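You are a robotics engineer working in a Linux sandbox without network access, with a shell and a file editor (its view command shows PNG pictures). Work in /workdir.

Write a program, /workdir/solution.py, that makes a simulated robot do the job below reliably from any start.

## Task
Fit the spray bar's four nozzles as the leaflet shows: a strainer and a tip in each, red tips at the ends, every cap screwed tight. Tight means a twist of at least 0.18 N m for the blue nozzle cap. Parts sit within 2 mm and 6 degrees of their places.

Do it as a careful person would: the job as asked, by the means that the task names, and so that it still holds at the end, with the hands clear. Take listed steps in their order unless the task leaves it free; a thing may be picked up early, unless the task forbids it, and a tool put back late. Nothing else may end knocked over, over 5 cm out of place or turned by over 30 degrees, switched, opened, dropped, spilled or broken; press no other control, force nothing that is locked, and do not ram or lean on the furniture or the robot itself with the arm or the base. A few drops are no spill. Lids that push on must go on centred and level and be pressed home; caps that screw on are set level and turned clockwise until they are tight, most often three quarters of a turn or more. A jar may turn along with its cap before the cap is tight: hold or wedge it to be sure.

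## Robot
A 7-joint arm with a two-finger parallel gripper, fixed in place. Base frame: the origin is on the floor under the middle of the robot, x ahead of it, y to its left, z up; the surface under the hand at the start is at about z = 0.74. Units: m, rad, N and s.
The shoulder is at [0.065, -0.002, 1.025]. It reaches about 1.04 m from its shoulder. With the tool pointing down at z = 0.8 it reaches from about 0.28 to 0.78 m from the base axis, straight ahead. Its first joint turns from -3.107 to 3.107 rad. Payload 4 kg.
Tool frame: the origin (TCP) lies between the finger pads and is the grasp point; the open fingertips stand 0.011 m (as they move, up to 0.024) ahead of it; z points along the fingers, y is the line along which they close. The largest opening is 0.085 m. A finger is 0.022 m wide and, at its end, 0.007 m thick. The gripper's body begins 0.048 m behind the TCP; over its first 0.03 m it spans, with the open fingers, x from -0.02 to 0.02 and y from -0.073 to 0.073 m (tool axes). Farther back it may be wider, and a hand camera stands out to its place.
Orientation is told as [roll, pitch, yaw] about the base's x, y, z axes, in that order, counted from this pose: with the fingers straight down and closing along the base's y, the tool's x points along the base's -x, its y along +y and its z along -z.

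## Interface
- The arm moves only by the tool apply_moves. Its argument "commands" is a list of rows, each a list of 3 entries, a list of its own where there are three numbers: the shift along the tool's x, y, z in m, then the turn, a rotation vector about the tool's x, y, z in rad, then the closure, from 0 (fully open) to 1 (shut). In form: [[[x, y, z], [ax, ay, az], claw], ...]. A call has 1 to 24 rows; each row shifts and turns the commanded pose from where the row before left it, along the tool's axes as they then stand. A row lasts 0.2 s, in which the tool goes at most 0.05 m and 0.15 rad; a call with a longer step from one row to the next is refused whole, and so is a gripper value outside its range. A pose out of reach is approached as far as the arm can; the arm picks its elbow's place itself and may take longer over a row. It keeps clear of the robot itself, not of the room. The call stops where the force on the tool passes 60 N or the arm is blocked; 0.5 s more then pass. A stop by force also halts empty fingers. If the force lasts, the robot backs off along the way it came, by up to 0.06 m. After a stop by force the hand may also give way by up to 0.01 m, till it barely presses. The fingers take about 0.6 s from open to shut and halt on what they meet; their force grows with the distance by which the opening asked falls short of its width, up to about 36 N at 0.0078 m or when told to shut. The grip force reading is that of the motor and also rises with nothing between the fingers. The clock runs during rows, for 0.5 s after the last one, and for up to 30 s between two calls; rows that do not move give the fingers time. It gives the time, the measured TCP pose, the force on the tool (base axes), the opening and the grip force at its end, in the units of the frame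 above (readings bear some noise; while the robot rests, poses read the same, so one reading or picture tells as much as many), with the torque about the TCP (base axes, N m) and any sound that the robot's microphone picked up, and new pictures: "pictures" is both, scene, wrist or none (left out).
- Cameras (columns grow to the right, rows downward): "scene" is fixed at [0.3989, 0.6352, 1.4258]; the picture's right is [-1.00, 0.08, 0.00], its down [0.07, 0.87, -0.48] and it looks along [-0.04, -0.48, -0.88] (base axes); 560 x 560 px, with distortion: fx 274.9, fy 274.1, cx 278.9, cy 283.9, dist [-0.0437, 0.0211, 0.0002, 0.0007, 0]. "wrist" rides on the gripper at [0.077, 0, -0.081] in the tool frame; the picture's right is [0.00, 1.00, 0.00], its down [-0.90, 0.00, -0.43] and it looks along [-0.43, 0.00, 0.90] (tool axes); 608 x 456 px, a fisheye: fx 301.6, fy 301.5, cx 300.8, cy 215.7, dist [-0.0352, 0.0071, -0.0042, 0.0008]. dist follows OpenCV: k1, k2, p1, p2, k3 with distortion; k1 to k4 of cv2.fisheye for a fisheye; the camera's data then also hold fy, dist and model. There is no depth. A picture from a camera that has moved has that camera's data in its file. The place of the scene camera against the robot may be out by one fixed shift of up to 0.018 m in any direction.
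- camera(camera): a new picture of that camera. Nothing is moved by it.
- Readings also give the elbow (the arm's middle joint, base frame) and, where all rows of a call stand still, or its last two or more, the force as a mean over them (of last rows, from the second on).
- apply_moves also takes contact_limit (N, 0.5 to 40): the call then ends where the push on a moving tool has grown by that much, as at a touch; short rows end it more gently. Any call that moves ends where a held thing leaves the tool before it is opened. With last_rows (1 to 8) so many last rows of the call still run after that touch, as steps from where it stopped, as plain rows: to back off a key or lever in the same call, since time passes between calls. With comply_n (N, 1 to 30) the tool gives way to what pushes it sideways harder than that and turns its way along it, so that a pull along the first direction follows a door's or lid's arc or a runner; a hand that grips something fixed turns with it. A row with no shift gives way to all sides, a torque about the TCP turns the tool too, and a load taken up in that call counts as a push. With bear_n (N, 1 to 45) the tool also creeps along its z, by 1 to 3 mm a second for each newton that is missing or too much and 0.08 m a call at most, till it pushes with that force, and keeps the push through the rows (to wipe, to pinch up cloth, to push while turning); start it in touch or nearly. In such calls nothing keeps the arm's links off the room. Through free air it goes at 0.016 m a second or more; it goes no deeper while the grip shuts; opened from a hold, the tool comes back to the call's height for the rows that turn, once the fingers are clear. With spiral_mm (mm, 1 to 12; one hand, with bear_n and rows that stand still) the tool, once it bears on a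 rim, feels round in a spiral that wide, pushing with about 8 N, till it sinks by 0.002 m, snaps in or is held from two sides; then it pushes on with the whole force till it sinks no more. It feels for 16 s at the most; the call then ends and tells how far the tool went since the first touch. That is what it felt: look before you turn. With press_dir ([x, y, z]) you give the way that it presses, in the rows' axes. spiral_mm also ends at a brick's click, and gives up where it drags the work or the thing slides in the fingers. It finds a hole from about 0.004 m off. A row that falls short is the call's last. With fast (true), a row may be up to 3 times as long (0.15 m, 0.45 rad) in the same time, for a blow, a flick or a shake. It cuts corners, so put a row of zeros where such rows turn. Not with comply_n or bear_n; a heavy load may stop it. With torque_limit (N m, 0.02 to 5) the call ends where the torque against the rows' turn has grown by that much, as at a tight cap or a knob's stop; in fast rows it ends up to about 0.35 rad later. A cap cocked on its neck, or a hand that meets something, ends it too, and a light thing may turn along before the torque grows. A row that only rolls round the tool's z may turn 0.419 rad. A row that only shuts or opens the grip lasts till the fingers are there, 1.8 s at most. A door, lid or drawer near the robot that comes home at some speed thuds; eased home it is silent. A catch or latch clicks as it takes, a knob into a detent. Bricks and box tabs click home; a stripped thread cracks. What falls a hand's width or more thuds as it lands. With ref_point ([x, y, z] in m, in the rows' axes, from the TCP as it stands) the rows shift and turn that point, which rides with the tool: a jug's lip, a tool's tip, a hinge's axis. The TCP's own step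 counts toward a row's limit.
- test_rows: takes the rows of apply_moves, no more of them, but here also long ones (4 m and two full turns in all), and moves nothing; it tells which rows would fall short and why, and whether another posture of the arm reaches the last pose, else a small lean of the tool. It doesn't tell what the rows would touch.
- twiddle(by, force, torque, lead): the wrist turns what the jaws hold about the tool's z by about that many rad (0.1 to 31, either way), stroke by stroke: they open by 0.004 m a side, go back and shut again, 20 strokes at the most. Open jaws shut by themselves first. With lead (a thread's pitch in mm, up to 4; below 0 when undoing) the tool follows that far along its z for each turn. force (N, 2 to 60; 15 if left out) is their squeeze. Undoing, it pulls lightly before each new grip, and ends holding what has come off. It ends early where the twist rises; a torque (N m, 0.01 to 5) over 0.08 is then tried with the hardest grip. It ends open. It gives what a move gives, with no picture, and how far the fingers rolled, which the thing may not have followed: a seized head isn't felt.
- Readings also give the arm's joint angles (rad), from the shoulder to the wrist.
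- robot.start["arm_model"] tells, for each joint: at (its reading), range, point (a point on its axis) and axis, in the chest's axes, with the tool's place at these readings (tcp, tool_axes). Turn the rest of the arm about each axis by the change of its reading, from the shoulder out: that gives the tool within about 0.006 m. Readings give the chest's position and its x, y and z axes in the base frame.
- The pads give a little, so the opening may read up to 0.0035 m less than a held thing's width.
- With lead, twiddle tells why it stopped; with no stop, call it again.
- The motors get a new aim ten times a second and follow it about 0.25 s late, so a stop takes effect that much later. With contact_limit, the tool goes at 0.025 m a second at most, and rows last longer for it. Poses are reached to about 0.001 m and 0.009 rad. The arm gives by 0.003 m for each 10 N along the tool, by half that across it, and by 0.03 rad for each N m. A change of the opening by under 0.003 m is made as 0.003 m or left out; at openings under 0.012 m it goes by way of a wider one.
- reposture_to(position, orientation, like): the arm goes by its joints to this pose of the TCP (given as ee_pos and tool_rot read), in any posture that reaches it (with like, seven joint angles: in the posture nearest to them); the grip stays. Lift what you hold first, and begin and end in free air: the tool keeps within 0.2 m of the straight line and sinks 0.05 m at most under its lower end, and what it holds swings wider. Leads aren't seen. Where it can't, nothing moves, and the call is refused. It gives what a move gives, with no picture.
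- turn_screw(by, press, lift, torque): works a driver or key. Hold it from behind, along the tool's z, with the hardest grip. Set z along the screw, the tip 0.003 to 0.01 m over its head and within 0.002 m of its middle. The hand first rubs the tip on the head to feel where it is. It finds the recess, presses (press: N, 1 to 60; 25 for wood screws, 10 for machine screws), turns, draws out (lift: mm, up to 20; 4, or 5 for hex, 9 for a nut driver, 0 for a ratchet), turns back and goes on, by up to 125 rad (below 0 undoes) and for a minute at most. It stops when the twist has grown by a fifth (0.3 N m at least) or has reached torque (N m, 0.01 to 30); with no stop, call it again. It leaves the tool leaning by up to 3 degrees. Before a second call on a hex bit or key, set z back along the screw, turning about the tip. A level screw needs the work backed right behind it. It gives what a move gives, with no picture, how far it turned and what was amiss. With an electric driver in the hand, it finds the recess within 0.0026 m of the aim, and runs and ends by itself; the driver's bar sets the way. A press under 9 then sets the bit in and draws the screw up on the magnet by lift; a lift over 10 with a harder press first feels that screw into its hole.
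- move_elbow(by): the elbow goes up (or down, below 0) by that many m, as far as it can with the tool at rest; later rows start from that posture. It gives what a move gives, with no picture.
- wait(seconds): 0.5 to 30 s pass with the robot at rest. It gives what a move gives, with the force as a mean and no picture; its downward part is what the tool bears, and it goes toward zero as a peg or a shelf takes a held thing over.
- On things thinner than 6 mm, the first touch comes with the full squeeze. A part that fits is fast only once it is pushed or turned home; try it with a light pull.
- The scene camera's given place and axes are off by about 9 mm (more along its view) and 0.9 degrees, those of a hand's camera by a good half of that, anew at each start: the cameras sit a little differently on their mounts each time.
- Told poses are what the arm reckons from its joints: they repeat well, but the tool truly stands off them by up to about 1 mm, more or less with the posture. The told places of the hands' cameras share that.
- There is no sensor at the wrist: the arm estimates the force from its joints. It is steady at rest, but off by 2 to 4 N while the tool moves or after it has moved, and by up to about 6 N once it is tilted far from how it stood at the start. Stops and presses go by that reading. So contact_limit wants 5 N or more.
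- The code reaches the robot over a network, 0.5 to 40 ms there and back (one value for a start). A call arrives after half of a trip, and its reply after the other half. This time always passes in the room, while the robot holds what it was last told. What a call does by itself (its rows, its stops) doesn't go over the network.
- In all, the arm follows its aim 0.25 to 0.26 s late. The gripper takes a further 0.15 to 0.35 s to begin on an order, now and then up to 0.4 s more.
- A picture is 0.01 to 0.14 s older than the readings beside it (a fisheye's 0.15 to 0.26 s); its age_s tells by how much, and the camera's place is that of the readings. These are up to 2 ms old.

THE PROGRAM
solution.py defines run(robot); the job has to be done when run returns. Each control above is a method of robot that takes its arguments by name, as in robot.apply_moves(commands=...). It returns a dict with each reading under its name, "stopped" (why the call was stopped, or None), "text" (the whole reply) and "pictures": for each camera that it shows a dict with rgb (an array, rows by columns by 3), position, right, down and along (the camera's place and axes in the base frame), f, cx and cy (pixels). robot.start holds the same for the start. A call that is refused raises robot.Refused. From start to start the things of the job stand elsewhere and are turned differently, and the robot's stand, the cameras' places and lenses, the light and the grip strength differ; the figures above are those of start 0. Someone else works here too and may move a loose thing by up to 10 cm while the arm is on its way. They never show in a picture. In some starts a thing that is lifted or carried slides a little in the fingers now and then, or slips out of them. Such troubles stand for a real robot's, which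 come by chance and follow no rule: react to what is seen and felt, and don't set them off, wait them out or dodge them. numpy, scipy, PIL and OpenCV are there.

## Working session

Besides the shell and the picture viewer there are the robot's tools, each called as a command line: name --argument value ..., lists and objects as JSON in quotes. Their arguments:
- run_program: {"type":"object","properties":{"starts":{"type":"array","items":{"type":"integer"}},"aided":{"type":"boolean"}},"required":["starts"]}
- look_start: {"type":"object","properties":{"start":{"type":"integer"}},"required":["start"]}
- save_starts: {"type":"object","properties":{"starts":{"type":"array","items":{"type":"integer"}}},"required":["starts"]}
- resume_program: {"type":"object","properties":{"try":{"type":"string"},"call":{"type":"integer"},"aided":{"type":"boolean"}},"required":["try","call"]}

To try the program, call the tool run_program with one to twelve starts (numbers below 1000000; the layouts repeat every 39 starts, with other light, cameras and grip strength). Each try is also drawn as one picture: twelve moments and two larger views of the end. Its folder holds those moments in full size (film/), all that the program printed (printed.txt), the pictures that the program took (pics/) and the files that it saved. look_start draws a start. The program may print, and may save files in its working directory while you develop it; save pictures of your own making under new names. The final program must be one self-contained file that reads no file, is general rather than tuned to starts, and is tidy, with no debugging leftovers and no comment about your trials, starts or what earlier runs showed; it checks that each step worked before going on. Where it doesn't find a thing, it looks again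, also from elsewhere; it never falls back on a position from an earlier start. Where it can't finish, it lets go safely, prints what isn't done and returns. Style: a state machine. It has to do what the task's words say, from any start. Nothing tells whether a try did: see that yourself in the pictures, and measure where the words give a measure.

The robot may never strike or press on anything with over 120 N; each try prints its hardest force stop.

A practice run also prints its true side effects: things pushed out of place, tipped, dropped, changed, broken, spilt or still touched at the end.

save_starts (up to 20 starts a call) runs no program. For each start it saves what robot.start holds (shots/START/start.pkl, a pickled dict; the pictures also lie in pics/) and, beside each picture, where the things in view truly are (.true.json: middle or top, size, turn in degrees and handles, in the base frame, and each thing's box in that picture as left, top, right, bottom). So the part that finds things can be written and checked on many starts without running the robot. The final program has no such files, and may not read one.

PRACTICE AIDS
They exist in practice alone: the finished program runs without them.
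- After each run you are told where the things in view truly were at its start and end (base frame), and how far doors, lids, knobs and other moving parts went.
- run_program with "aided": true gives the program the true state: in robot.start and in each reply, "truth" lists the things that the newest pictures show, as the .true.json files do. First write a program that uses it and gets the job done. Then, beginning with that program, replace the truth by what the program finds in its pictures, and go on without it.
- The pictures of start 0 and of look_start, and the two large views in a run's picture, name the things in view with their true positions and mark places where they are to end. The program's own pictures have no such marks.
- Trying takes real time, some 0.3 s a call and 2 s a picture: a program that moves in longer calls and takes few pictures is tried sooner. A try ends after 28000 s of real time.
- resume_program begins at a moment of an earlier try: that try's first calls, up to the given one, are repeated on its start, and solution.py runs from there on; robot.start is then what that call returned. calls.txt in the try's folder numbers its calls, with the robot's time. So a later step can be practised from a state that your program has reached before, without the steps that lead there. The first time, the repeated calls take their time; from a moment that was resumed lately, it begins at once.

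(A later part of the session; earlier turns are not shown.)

View /workdir/dev/v/a.png

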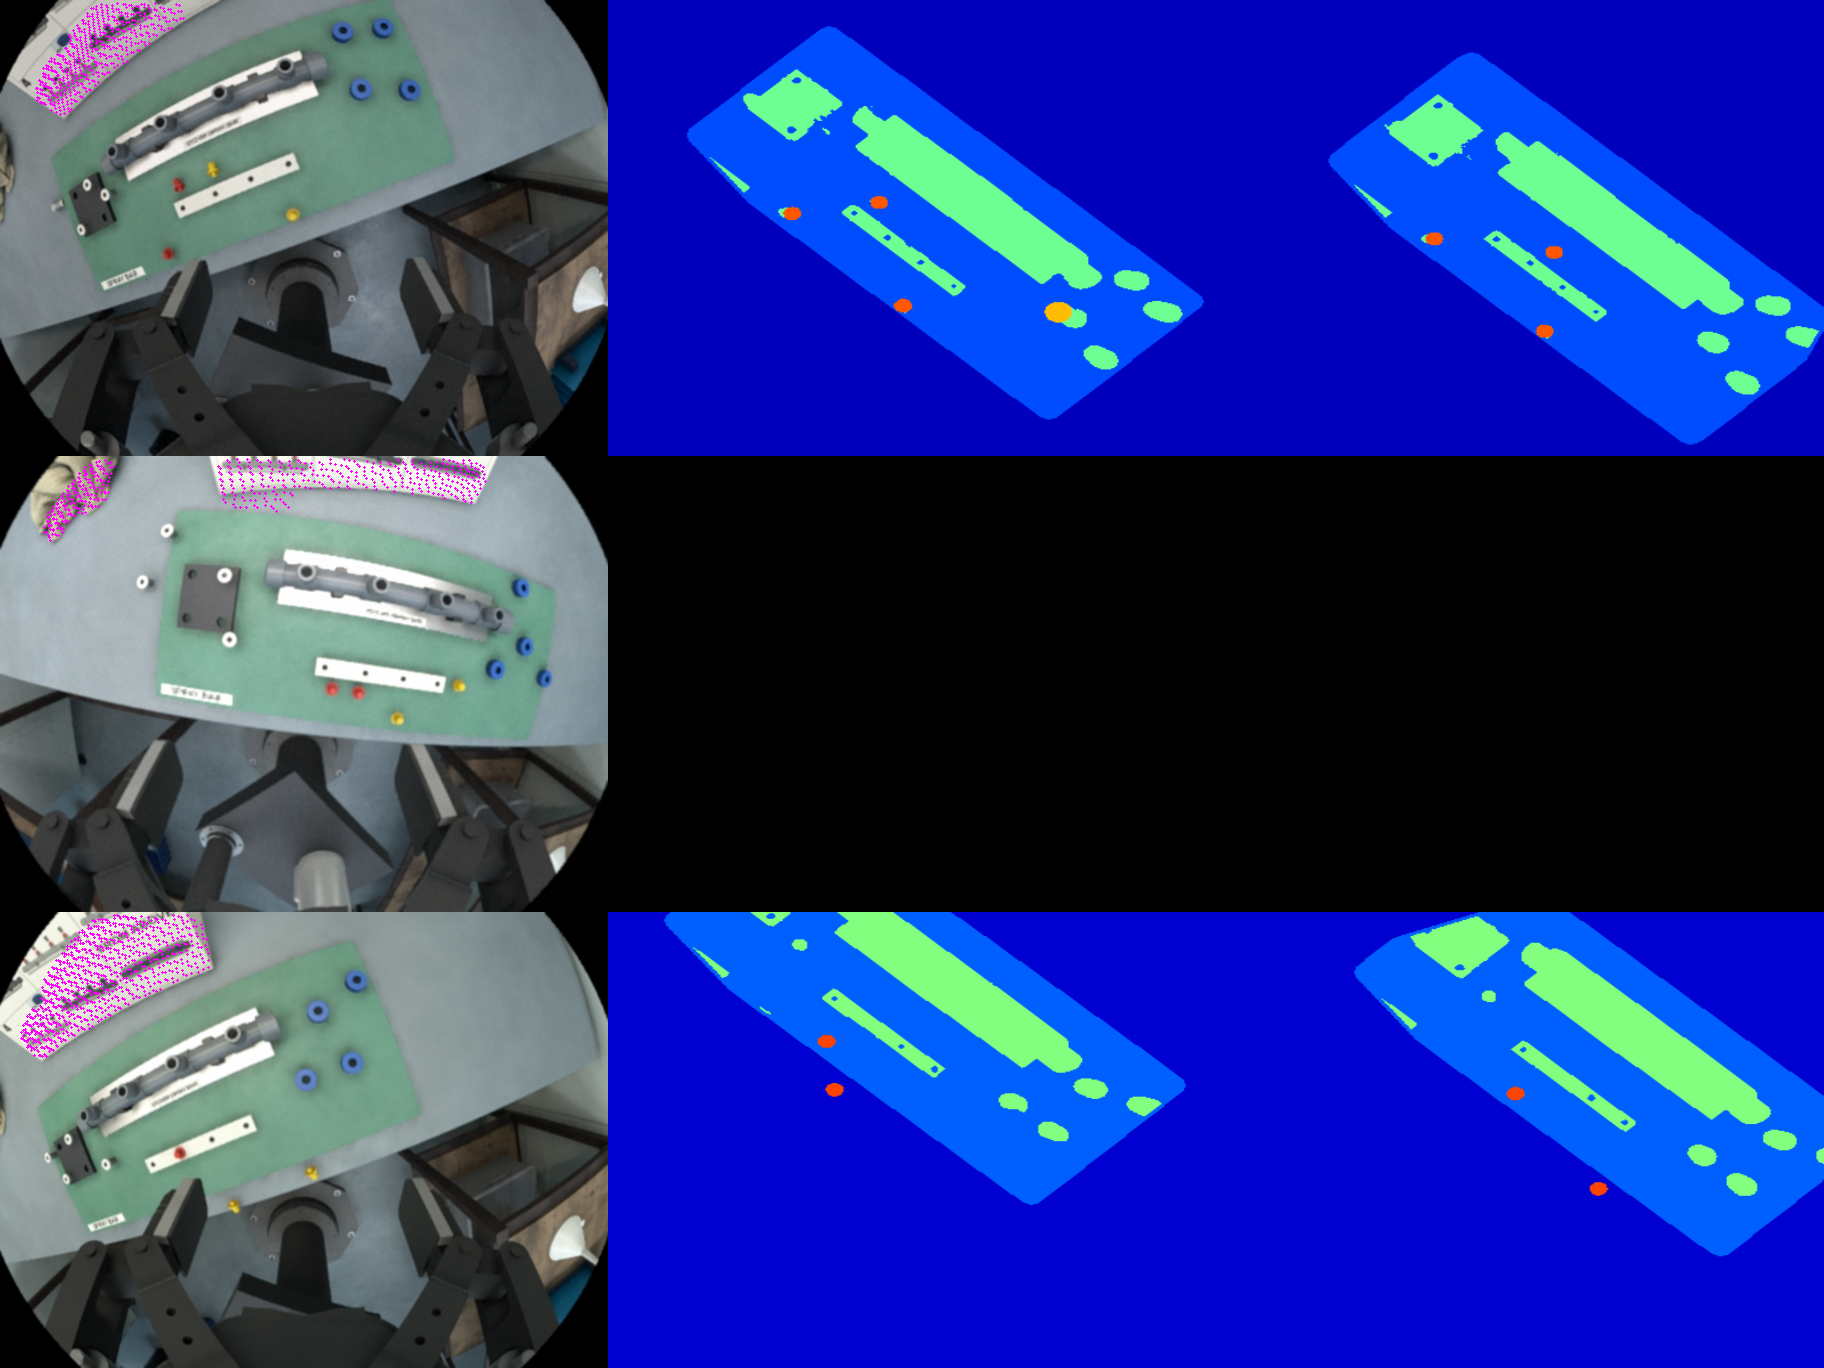

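```bash
cd /workdir && ls -la . src dev runs && cat src/10_geometry.py src/20_shapes.py
```

```text
.:
total 64
drwxr-xr-x  8 agent agent  4096 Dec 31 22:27 .
drwxr-xr-x 22 root  root   4096 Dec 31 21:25 ..
drwxr-xr-x  3 agent agent  4096 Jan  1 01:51 dev
drwxr-xr-x  2 agent agent  4096 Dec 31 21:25 pics
drwxr-xr-x 12 agent agent  4096 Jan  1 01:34 runs
drwxr-xr-x 41 agent agent  4096 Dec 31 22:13 shots
-rw-r--r--  1 agent agent 29324 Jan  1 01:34 solution.py
drwxr-xr-x  2 agent agent  4096 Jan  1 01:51 src
drwxr-xr-x  3 agent agent  4096 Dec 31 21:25 start0

dev:
total 132
drwxr-xr-x 3 agent agent  4096 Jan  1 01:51 .
drwxr-xr-x 8 agent agent  4096 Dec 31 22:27 ..
-rw-r--r-- 1 agent agent 42670 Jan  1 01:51 _all.py
-rw-r--r-- 1 agent agent  4027 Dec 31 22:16 base.py
-rw-r--r-- 1 agent agent  4316 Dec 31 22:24 cal1.py
-rw-r--r-- 1 agent agent   300 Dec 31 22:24 cal5.pkl
-rw-r--r-- 1 agent agent  2039 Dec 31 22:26 dims.py
-rw-r--r-- 1 agent agent  3117 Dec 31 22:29 exp1.py
-rw-r--r-- 1 agent agent  3822 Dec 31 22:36 exp2.py
-rw-r--r-- 1 agent agent  3059 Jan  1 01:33 exp3.py
-rw-r--r-- 1 agent agent  1021 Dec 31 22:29 exp_common.py
-rw-r--r-- 1 agent agent  4313 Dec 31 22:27 fitdims.py
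-rw-r--r-- 1 agent agent  1864 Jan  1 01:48 hook.py
-rw-r--r-- 1 agent agent   851 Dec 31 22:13 lay.py
-rw-r--r-- 1 agent agent   977 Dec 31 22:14 lay2.py
-rw-r--r-- 1 agent agent   609 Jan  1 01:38 ld.py
-rw-r--r-- 1 agent agent   597 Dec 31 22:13 mont.py
-rw-r--r-- 1 agent agent  1291 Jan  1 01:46 t_ident.py
-rw-r--r-- 1 agent agent  1956 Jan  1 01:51 t_plan.py
-rw-r--r-- 1 agent agent   602 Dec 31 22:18 tile.py
drwxr-xr-x 2 agent agent  4096 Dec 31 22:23 v

runs:
total 48
drwxr-xr-x 12 agent agent 4096 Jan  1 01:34 .
drwxr-xr-x  8 agent agent 4096 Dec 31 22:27 ..
drwxr-xr-x  3 agent agent 4096 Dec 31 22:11 002_start1
drwxr-xr-x  4 agent agent 4096 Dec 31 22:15 004_start5
drwxr-xr-x  4 agent agent 4096 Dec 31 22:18 005_start5
drwxr-xr-x  4 agent agent 4096 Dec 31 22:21 006_start5
drwxr-xr-x  4 agent agent 4096 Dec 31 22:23 007_start5
drwxr-xr-x  4 agent agent 4096 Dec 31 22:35 008_start5
drwxr-xr-x  4 agent agent 4096 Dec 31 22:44 009_start5
drwxr-xr-x  4 agent agent 4096 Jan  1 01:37 010_start13
drwxr-xr-x  4 agent agent 4096 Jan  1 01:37 010_start29
drwxr-xr-x  4 agent agent 4096 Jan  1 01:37 010_start5

src:
total 56
drwxr-xr-x 2 agent agent 4096 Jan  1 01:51 .
drwxr-xr-x 8 agent agent 4096 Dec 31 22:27 ..
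-rw-r--r-- 1 agent agent 2517 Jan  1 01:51 10_geometry.py
-rw-r--r-- 1 agent agent 7616 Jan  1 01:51 20_shapes.py
-rw-r--r-- 1 agent agent 7582 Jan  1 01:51 30_view.py
-rw-r--r-- 1 agent agent 5254 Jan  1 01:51 40_bar.py
-rw-r--r-- 1 agent agent 4074 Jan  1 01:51 42_parts.py
-rw-r--r-- 1 agent agent 9903 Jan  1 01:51 45_plan.py
-rw-r--r-- 1 agent agent 3860 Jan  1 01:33 50_arm.py
from dataclasses import dataclass
from itertools import permutations, product

import cv2
import numpy as np
from scipy.optimize import least_squares
from scipy.spatial.transform import Rotation

MM = 0.001
DEG = np.pi / 180
X, Y, Z = np.eye(3)
FINGERS_DOWN = np.diag([-1.0, 1.0, -1.0])

BENCH_Z = 0.74
BOARD_Z = BENCH_Z + 6 * MM
MOUTH_Z = BOARD_Z + 80 * MM
TRAVEL_Z = MOUTH_Z + 95 * MM


# ---------------------------------------------------------------- geometry

def norm(v):
    return np.linalg.norm(v, axis=-1)


def unit(v):
    return v / np.maximum(norm(v), 1e-12)[..., None]


def flat(v):
    return v * [1, 1, 0]


def at_height(point, z):
    return np.array([point[0], point[1], z])


def wrap(angle):
    return (angle + np.pi) % (2 * np.pi) - np.pi


def bearing(v):
    return np.arctan2(v[1], v[0])


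def heading(azimuth, tilt=np.pi / 2):
    """Unit vector that leans from the vertical towards an azimuth."""
    return np.array([np.cos(azimuth) * np.sin(tilt), np.sin(azimuth) * np.sin(tilt), np.cos(tilt)])


def angle_between(a, b):
    return np.arctan2(norm(np.cross(a, b)), a @ b)


def turn(rotvec):
    return Rotation.from_rotvec(rotvec).as_matrix()


def rotvec(rot):
    return Rotation.from_matrix(rot).as_rotvec()


def swing(a, b):
    """The shortest rotation that takes direction a to direction b."""
    return turn(unit(np.cross(a, b)) * angle_between(a, b))


def tool_rot(side, lean=0.0):
    """Tool axes with the camera towards azimuth `side`; a lean above 0 lifts the camera."""
    return turn(Z * (side + np.pi)) @ turn(Y * lean) @ FINGERS_DOWN


def side_of(rot):
    """The azimuth of the camera on the hand, were the tool swung upright."""
    return bearing(swing(rot[:, 2], -Z) @ rot[:, 0])


@dataclass
class Pose:
    pos: np.ndarray
    rot: np.ndarray

    def out(self, points):
        """From this frame into its parent."""
        return points @ self.rot.T + self.pos

    def into(self, points):
        """From the parent into this frame."""
        return (points - self.pos) @ self.rot

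    def shifted(self, shift):
        return Pose(self.pos + shift, self.rot)

    @property
    def twist(self):
        """About what the last joint reads when the tool has this pose."""
        return wrap(side_of(self.rot) - bearing(self.pos))


def box_distance(points, low, high):
    """Signed distance from points to an upright box."""
    over = np.maximum(low - points, points - high)
    return norm(np.maximum(over, 0)) + np.minimum(over.max(axis=-1), 0)


# ---------------------------------------------------------------- the kit and the hand

class Shape:
    """A solid of revolution, given in mm as (height above its foot, radius) corners.
    The wall that begins at the height `mesh` has no colour of its own."""

    def __init__(self, corners, top_hole=0.0, foot_hole=0.0, mesh=-1.0):
        self.corners = np.array(corners, float) * MM
        self.length = self.corners[-1, 0]
        self.radius = self.corners[:, 1].max()
        self.walls = [(a, b) for a, b in zip(self.corners, self.corners[1:]) if b[0] > a[0]]
        self.coloured = [(a, b) for a, b in self.walls if a[0] != mesh * MM]
        line = np.vstack([[self.corners[0, 0], 0], self.corners, [self.length, 0]])
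        steps = unit(np.diff(line, axis=0))
        rings = [(*corner, *unit(before - after), False)
                 for corner, before, after in zip(self.corners, steps, steps[1:])
                 if before[0] * after[1] < before[1] * after[0]]
        rings += [(s, r * MM, 0, -1, True) for s, r in ((self.length, top_hole), (0, foot_hole)) if r]
        self.ring_points, self.ring_tangents, self.ring_outward, self.ring_holes = (
            np.concatenate(column) for column in zip(*(self._ring(*ring) for ring in rings)))

    @staticmethod
    def _ring(s, r, out_s, out_r, hole):
        angles = np.linspace(0, 2 * np.pi, int(12 + 2.5 * r / MM), endpoint=False)
        radial = np.c_[np.cos(angles), np.sin(angles), 0 * angles]
        return (r * radial + s * Z, np.cross(Z, radial), out_r * radial + out_s * Z,
                np.full(len(angles), hole))

    def contains(self, points, walls, skin=0.15 * MM):
        s, r = points[..., 2], np.hypot(points[..., 0], points[..., 1])
        inside = np.zeros(s.shape, bool)
        for (s0, r0), (s1, r1) in walls:
            inside |= (s > s0) & (s < s1) & (r < r0 + (r1 - r0) * (s - s0) / (s1 - s0) - skin)
        return inside & (s > skin) & (s < self.length - skin)

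    def drop(self, tilt):
        """How far the lowest point lies under the middle of the foot at this tilt."""
        return (self.corners[:, 1] * np.sin(tilt) - self.corners[:, 0] * np.cos(tilt)).max()

    def edges(self, foot, axis, eye):
        """Edges seen from `eye`: points, tangents, outward directions, and which are
        on the outline and which on the rim of a hole."""
        height = (eye - foot) @ axis
        across = eye - foot - height * axis
        away = max(norm(across), 1e-6)
        frame = np.c_[across / away, np.cross(axis, across / away), axis]
        points, tangents, outward = [self.ring_points], [self.ring_tangents], [self.ring_outward]
        for (s0, r0), (s1, r1) in self.coloured:
            if r0 == r1 < away:
                along = np.arange(s0 + MM, s1 - 0.5 * MM, 1.8 * MM)[:, None]
                for sign in (-1, 1):
                    radial = np.array([r0 / away, sign * np.sqrt(1 - (r0 / away) ** 2), 0])
                    points.append(r0 * radial + along * Z)
                    tangents.append(np.tile(Z, (len(along), 1)))
                    outward.append(np.tile(radial, (len(along), 1)))
        points, tangents, outward = (np.vstack(a) for a in (points, tangents, outward))
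        holes = np.r_[self.ring_holes, np.zeros(len(points) - len(self.ring_holes), bool)]
        sight = unit([away, 0, height] - points)
        reach = np.r_[0.6, 1.2, 2:34:1.5][:, None, None] * MM
        seen = ~self.contains(points + reach * sight, self.walls).any(axis=0)
        outline = ~self.contains(points - reach * sight, self.coloured).any(axis=0) & ~holes
        return (foot + points[seen] @ frame.T, tangents[seen] @ frame.T, outward[seen] @ frame.T,
                outline[seen], holes[seen])


@dataclass(frozen=True, eq=False)
class Kind:
    name: str
    shape: Shape
    tint: tuple = ()        # RGB weights that are high on the part and low around it
    waist: float = 0.0      # height on the part of its widest section
    pinch: float = 0.0      # height at which it is gripped when it stands
    width: float = 0.0      # its width there
    seat: float = 0.0       # height of its foot over the nozzle's mouth once it is put in
    entry: float = 0.0      # the same where it can first touch on its way in
    rests: tuple = (0,)     # tilts at which it lies still on a flat top
    plumb: float = 0.0      # a tilt seen as less than this means that it stands
    face: Shape = None      # what is lit of it when it stands, if not all


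TIP = dict(shape=Shape([(0, 3.4), (6, 3.4), (6, 9.75), (8.4, 9.75), (8.4, 5.9), (20.5, 5.9), (23, 4.1)]),
           waist=7.2 * MM, pinch=16 * MM, width=11.8 * MM, seat=-2.3 * MM, entry=3.7 * MM,
           rests=(0, 42 * DEG, 107 * DEG, np.pi), plumb=12 * DEG)
RED_TIP = Kind("red tip", tint=(1, -0.5, -0.5), **TIP)
YELLOW_TIP = Kind("yellow tip", tint=(0.5, 0.5, -1), **TIP)
STRAINER = Kind("strainer", Shape([(0, 5), (1.3, 6.4), (4, 6.4), (4, 5.9), (23.3, 5.9), (23.3, 6.4), (27.3, 6.4),
                                   (27.3, 9.75), (31, 9.75)], top_hole=4.25, mesh=4),
                tint=(0.6, 0.2, 0.2), waist=29 * MM, pinch=29.5 * MM, width=19.3 * MM, seat=-27.3 * MM,
                rests=(0, 83 * DEG, np.pi), plumb=22 * DEG, face=Shape([(30.6, 9.6), (31, 9.6)], top_hole=4.25))
CAP = Kind("cap", Shape([(0, 15.9), (18.8, 15.9)], top_hole=6.6, foot_hole=11.5),
           tint=(-0.5, -0.5, 1), waist=9.5 * MM, pinch=10.5 * MM, width=31.7 * MM, seat=-6 * MM, entry=7 * MM,
           rests=(0, 90 * DEG, np.pi), plumb=6 * DEG)
NECK = Kind("nozzle", Shape([(0, 10.4), (1, 10.4)], top_hole=7.05))

FULL_OPENING = 85 * MM


def fingertip_reach(opening):
    """How far the fingertips stand ahead of the TCP."""
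    link = 57 * MM
    return 24.3 * MM - link + np.sqrt(link ** 2 - (opening / 2 - 5 * MM) ** 2)


def hand_boxes(opening):
    """The hand as boxes (low corner, high corner) in the tool frame, finger pads first."""
    y, z = opening / 2 / MM, fingertip_reach(opening) / MM
    fingers = [[(-11, y, z - 38), (11, y + 7.5, z)],
               [(-13.5, y + 2, z - 45), (13.5, y + 16, z - 22)],
               [(-19.5, y + 4, -78), (19.5, y + 33, z - 38)]]
    boxes = []
    for (x0, y0, z0), (x1, y1, z1) in fingers:
        boxes += [[(x0, y0, z0), (x1, y1, z1)], [(x0, -y1, z0), (x1, -y0, z1)]]
    boxes += [[(-20, -y - 30, -80), (20, y + 30, -48)],
              [(-38, -45, -150), (38, 45, -78)],
              [(55, -25, -125), (108, 25, -68)],
              [(30, -47, -180), (85, 47, -125)],
              [(-68, -25, -140), (-35, 25, -85)],
              [(-46, -46, -350), (46, 46, -150)]]
    return np.array(boxes) * MM


@dataclass(eq=False)
class Part:
    kind: Kind
    foot: np.ndarray
    axis: np.ndarray
    score: float = 0.0

    @property
    def tilt(self):
        return angle_between(self.axis, Z)

    @property
    def stands(self):
        return self.tilt < self.kind.plumb

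    @property
    def middle(self):
        return self.at(self.kind.shape.length / 2)

    @property
    def top(self):
        return self.at(self.kind.shape.length)

    @property
    def lowest(self):
        return self.foot[2] - self.kind.shape.drop(self.tilt)

    def at(self, height):
        return self.foot + height * self.axis

    def upright(self):
        return Part(self.kind, self.at(self.kind.waist) - self.kind.waist * Z, Z, self.score)

    def out_of(self, frame):
        return Part(self.kind, frame.out(self.foot), frame.rot @ self.axis, self.score)

    def into(self, frame):
        return Part(self.kind, frame.into(self.foot), self.axis @ frame.rot, self.score)
```

```bash
cd /workdir && cat src/30_view.py src/40_bar.py
```

```text
# ---------------------------------------------------------------- seeing

NOMINAL_MOUNT = Pose(np.array([0.077, 0.0, -0.081]), turn(-25.5 * DEG * Y) @ turn(90 * DEG * Z))
LINE_OF_SIGHT = heading(np.pi, 15 * DEG)


def viewpoint(target, distance, side, lean=15 * DEG):
    """The tool pose that puts a point into the clear part of the picture."""
    rot = tool_rot(side, lean)
    return Pose(target - rot @ (NOMINAL_MOUNT.pos + distance * LINE_OF_SIGHT), rot)


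class View:
    """A picture of the hand camera, and where the hand was when it was taken."""

    def __init__(self, picture, tool, opening, mount):
        self.rgb = cv2.GaussianBlur(np.asarray(picture["rgb"], np.float32), (0, 0), 0.6)
        self.focal = np.array([picture["f"], picture["fy"]])
        self.centre = np.array([picture["cx"], picture["cy"]])
        self.bend = np.r_[np.asarray(picture["dist"])[3::-1], 1.0]
        self.tool, self.opening = tool, opening
        self.remount(mount)
        rows, columns = self.rgb.shape[:2]
        coarse = np.stack(np.meshgrid(np.arange(1.5, columns, 4), np.arange(1.5, rows, 4)), axis=-1)
        free = self.shows(self.eye + self.rays(coarse), margin=2.5 * MM)
        self.free = np.kron(free, np.ones((4, 4))).astype(np.uint8)

    def remount(self, mount):
        self.camera = Pose(self.tool.out(mount.pos), self.tool.rot @ mount.rot)
        self.eye = self.camera.pos

    def project(self, points):
        p = self.camera.into(points)
        angle = np.arctan2(norm(p[..., :2]), p[..., 2])
        radius = angle * np.polyval(self.bend, angle ** 2)
        return self.centre + self.focal * radius[..., None] * unit(p[..., :2])

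    def rays(self, pixels):
        p = (pixels - self.centre) / self.focal
        angle = radius = norm(p)
        for _ in range(6):
            angle = radius / np.polyval(self.bend, angle ** 2)
        local = np.concatenate([np.sin(angle)[..., None] * unit(p), np.cos(angle)[..., None]], -1)
        return local @ self.camera.rot.T

    def on_level(self, pixels, z):
        """Where the lines of sight through these pixels meet the height z."""
        rays = self.rays(pixels)
        return self.eye + rays * ((z - self.eye[2]) / np.minimum(rays[..., 2:], -0.02))

    def sample(self, pixels):
        grid = np.asarray(pixels, np.float32)
        return cv2.remap(self.rgb, grid[..., 0], grid[..., 1], cv2.INTER_CUBIC,
                         borderMode=cv2.BORDER_REPLICATE)

    def sample_free(self, pixels):
        grid = np.asarray(pixels, np.float32)
        return cv2.remap(self.free, grid[..., 0], grid[..., 1], cv2.INTER_NEAREST) > 0

    def shows(self, points, margin=0.5 * MM):
        """Which points are in the picture and not behind the hand."""
        pixels = self.project(points)
        size = np.array(self.rgb.shape[1::-1])
        framed = ((pixels > 4) & (pixels < size - 5)).all(axis=-1) & (norm(pixels - self.centre) < 295)
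        eye = self.tool.into(self.eye)
        sight = self.tool.into(points) - eye
        sight[np.abs(sight) < 1e-9] = 1e-9
        for low, high in hand_boxes(self.opening)[:7]:
            near, far = (low - margin - eye) / sight, (high + margin - eye) / sight
            enter, leave = np.minimum(near, far).max(axis=-1), np.maximum(near, far).min(axis=-1)
            framed &= ~((enter < leave) & (enter > 0) & (enter < 1))
        return framed


class Outline:
    """The edges that a part should show in a picture."""

    def __init__(self, part, view):
        shape = part.kind.face if part.kind.face and part.stands else part.kind.shape
        points, tangents, outward, outline, holes = shape.edges(part.foot, part.axis, view.eye)
        use = view.shows(points) & (outline | holes)
        self.view, self.tint = view, part.kind.tint
        self.points, self.holes = points[use], holes[use]
        self.pixels = view.project(self.points)
        across = unit(view.project(self.points + 0.1 * MM * tangents[use]) - self.pixels)[:, ::-1] * [1, -1]
        away = view.project(self.points + 0.1 * MM * outward[use]) - self.pixels
        self.normals = across * np.sign((away * across).sum(axis=1))[:, None]
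        self.visible = len(self.points) >= 12

    def strength(self, fall):
        """How much a fall of the colour, going outward over each edge, looks like that edge."""
        rim = fall @ np.array(self.tint) if self.tint else norm(fall) / np.sqrt(3)
        return np.where(self.holes[:, None], fall.mean(axis=2), rim)

    def response(self, shifts):
        """How well the edges are met, roughly, after each of these shifts in the picture."""
        at, step = self.pixels[:, None] + shifts, 1.8 * self.normals[:, None]
        return np.clip(self.strength(self.view.sample(at - step) - self.view.sample(at + step)) / 40, -0.3, 1).mean(axis=0)

    def match(self, reach):
        """For each edge point, the distance in pixels to the clearest edge within reach, and how clear it is."""
        offsets = np.arange(-np.ceil(reach) - 1.5, np.ceil(reach) + 1.6, 0.5)
        colours = self.view.sample(self.pixels[:, None] + offsets[:, None] * self.normals[:, None])
        strength, offsets = self.strength(colours[:, :-2] - colours[:, 2:]), offsets[1:-1]
        peaks = (strength[:, 1:-1] >= strength[:, :-2]) & (strength[:, 1:-1] >= strength[:, 2:])
        merit = peaks * np.maximum(strength[:, 1:-1], 0) * np.exp(-0.5 * (offsets[1:-1] / reach) ** 2)
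        rows, best = np.arange(len(merit)), merit.argmax(axis=1) + 1
        before, peak, after = (strength[rows, best + k] for k in (-1, 0, 1))
        miss = offsets[best] + 0.25 * np.clip((before - after) / np.minimum(before - 2 * peak + after, -1e-6), -1, 1)
        contrast = peak / (colours.mean(axis=(1, 2)) + 30)
        return miss, np.clip((contrast - 0.02) / 0.06, 0, 1) * (merit.max(axis=1) > 0)


def fit(start, views, reaches=(6, 4, 2.5, 1.5, 1.2), spread=(8, 8, 8), sway=20 * DEG, frame=np.eye(3)):
    """Moves a part until its edges lie on those in the pictures. `spread` (mm, along the
    axes of `frame`) and `sway` say how far it may be from `start`. The score tells which
    share of its edges was found."""
    part = Part(start.kind, start.foot, start.axis)
    pivot = start.kind.waist
    stiffness = np.zeros((6, 6))
    stiffness[:3, :3] = frame / (np.array(spread) * MM) ** 2 @ frame.T
    stiffness[3:, 3:] = frame / (np.ones(3) * sway) ** 2 @ frame.T
    for reach in reaches:
        moved = np.r_[part.at(pivot) - start.at(pivot), np.cross(start.axis, part.axis)]
        normal, pull, hits = stiffness.copy(), -stiffness @ moved, []
        for view in views:
            outline = Outline(part, view)
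            if not outline.visible:
                continue
            miss, clarity = outline.match(reach)
            slope = np.stack([((view.project(outline.points + 0.1 * MM * e) - outline.pixels) * outline.normals).sum(1)
                              for e in (X, Y, Z)], 1) / (0.1 * MM)
            rows = np.c_[slope, np.cross(outline.points - part.at(pivot), slope)]
            weight = clarity / (1 + (2.5 * miss / reach) ** 2) / max(reach / 2, 1) ** 2
            normal += rows.T * weight @ rows
            pull += rows.T * weight @ miss
            hits.append(clarity * np.exp(-0.5 * (miss / 0.9) ** 2))
        if not hits:
            return Part(start.kind, start.foot, start.axis)
        step = np.linalg.solve(normal, pull)
        axis = turn(step[3:]) @ part.axis
        part = Part(part.kind, part.at(pivot) + step[:3] - pivot * axis, axis, np.concatenate(hits).mean())
    return part



# ---------------------------------------------------------------- the bar

class Bar:
    """The bar's frame: x along it, y away from the robot, the origin between the nozzles' mouths."""
    PITCH = 90 * MM
    MOUTHS = np.outer(np.arange(4) - 1.5, X) * PITCH

    def __init__(self, centre, azimuth):
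        self.azimuth = azimuth
        self.frame = Pose(np.array(centre), turn(azimuth * Z))
        self.mouths = self.frame.out(self.MOUTHS)
        self.outward = azimuth + np.pi / 2
        self.board_z = centre[2] - (MOUTH_Z - BOARD_Z)

    def height(self, points):
        """The height of the bar, with whatever its nozzles hold, over these points."""
        along, across, _ = np.moveaxis(np.abs(self.frame.into(points)), -1, 0) / MM
        from_nozzle = np.hypot(np.abs(along - 90) - 45, across)
        return np.select([from_nozzle < 16, (along < 193) & (across < 22), (along < 152) & (across < 42)],
                         [MOUTH_Z + 22 * MM, MOUTH_Z - 23 * MM, BOARD_Z + 5 * MM], 0)

    def hides(self, point, eye):
        """Whether the line of sight to a point meets the bar."""
        heights = np.linspace(BOARD_Z + 15 * MM, MOUTH_Z + 22 * MM, 30)
        line = point + np.outer((heights - point[2]) / (eye[2] - point[2]), eye - point)
        return (self.height(line) >= heights).any()


class Plan:
    """A picture laid out flat on a level."""

    def __init__(self, view, centre, half, cell=MM):
        steps = np.arange(-half, half, cell)
        self.points = centre + steps[:, None, None] * Y + steps[None, :, None] * X
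        pixels = view.project(self.points)
        self.rgb, self.valid = view.sample(pixels), view.sample_free(pixels)


def disc(radius, hole=-1.0):
    steps = np.arange(-int(radius), int(radius) + 1)
    distance = np.hypot(*np.meshgrid(steps, steps))
    return ((distance <= radius) & (distance > hole)).astype(np.uint8)


def is_green(rgb):
    r, g, b = np.moveaxis(rgb / (rgb.sum(axis=-1, keepdims=True) + 30), -1, 0)
    return (g - (r + b) / 2 > 0.042) & (g - r > 0.035) & (g > b)


def board_middle(view):
    """The middle of the largest green patch that could lie on the bench within reach."""
    plan = Plan(view, at_height(view.eye, BOARD_Z), 0.6)
    green = is_green(plan.rgb) & plan.valid & (norm(flat(plan.points)) < 1.0)
    count, labels, stats, _ = cv2.connectedComponentsWithStats(green.astype(np.uint8))
    if count < 2 or stats[1:, cv2.CC_STAT_AREA].max() < 5000:
        return None
    return plan.points[labels == 1 + stats[1:, cv2.CC_STAT_AREA].argmax()].mean(axis=0)


def peaks_of(plan, merit, least):
    """The places where a map is highest, the best first."""
    merit = cv2.GaussianBlur(merit * plan.valid, (0, 0), 1.0)
    top = (merit >= cv2.dilate(merit, disc(8))) & (merit > least)
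    return plan.points[top][np.argsort(-merit[top])]


def find_holes(view, centre, half, inner, outer):
    """Dark round holes (`inner` mm in radius or more) in a lighter ring (radius `outer`)."""
    plan = Plan(view, centre, half)
    grey = plan.rgb.mean(axis=2)
    ring, hole = cv2.erode(grey, disc(outer + 0.5, outer - 0.5)), cv2.dilate(grey, disc(inner))
    return peaks_of(plan, (ring - hole) / (np.abs(ring) + 20), 0.1)


def find_bores(view, centre, half):
    return find_holes(view, at_height(centre, MOUTH_Z), half, 4, 8.5)


def bar_through(spots):
    """The bar whose four mouths lie on some of these spots, if there is one."""
    best, least = None, 5 * MM
    for first, last in permutations(spots, 2):
        span = last - first
        if abs(norm(span) / (3 * Bar.PITCH) - 1) < 0.1 and np.cross(span, first)[2] > 0:
            miss = max(norm(spots - first - span * k / 3).min() for k in (1, 2))
            if miss < least:
                best, least = Bar((first + last) / 2, bearing(span)), miss
    return best


def sight_mouths(view, bar, slack):
    """The pixels of the open mouths that a picture shows, by nozzle."""
    sights = {}
    for index, mouth in enumerate(bar.mouths):
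        if norm(mouth - view.eye) > 1.6 * (view.eye[2] - mouth[2]):
            continue
        for spot in find_bores(view, mouth, slack)[:1]:
            neck = fit(Part(NECK, spot - NECK.shape.length * Z, Z), [view], (3, 2, 1.2, 1.2), (8, 8, 0.01), 1e-4)
            if neck.score > 0.35 and view.shows(neck.foot + NECK.shape.ring_points).all():
                sights[index] = view.project(neck.top)
    return sights


def calibrate(views, sights, bar):
    """Finds how the camera sits on the hand, and the bar's place, from mouths seen in many pictures."""
    def unpack(x):
        return (Pose(NOMINAL_MOUNT.pos + x[:3] * MM, NOMINAL_MOUNT.rot @ turn(x[3:6] * DEG)),
                Bar(at_height(bar.frame.pos, MOUTH_Z) + x[6:9] * MM, bar.azimuth + x[9] * DEG))

    def misses(x):
        mount, moved = unpack(x)
        pixels = []
        for view, seen in zip(views, sights):
            view.remount(mount)
            pixels += [view.project(moved.mouths[index]) - pixel for index, pixel in seen.items()]
        return np.r_[np.ravel(pixels), x[:3] / 30, x[3:6] / 3, x[8] / 1.5]

    result = least_squares(misses, np.zeros(10), loss="soft_l1", f_scale=0.7)
    return *unpack(result.x), np.median(np.abs(misses(result.x)[:-7]))
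```

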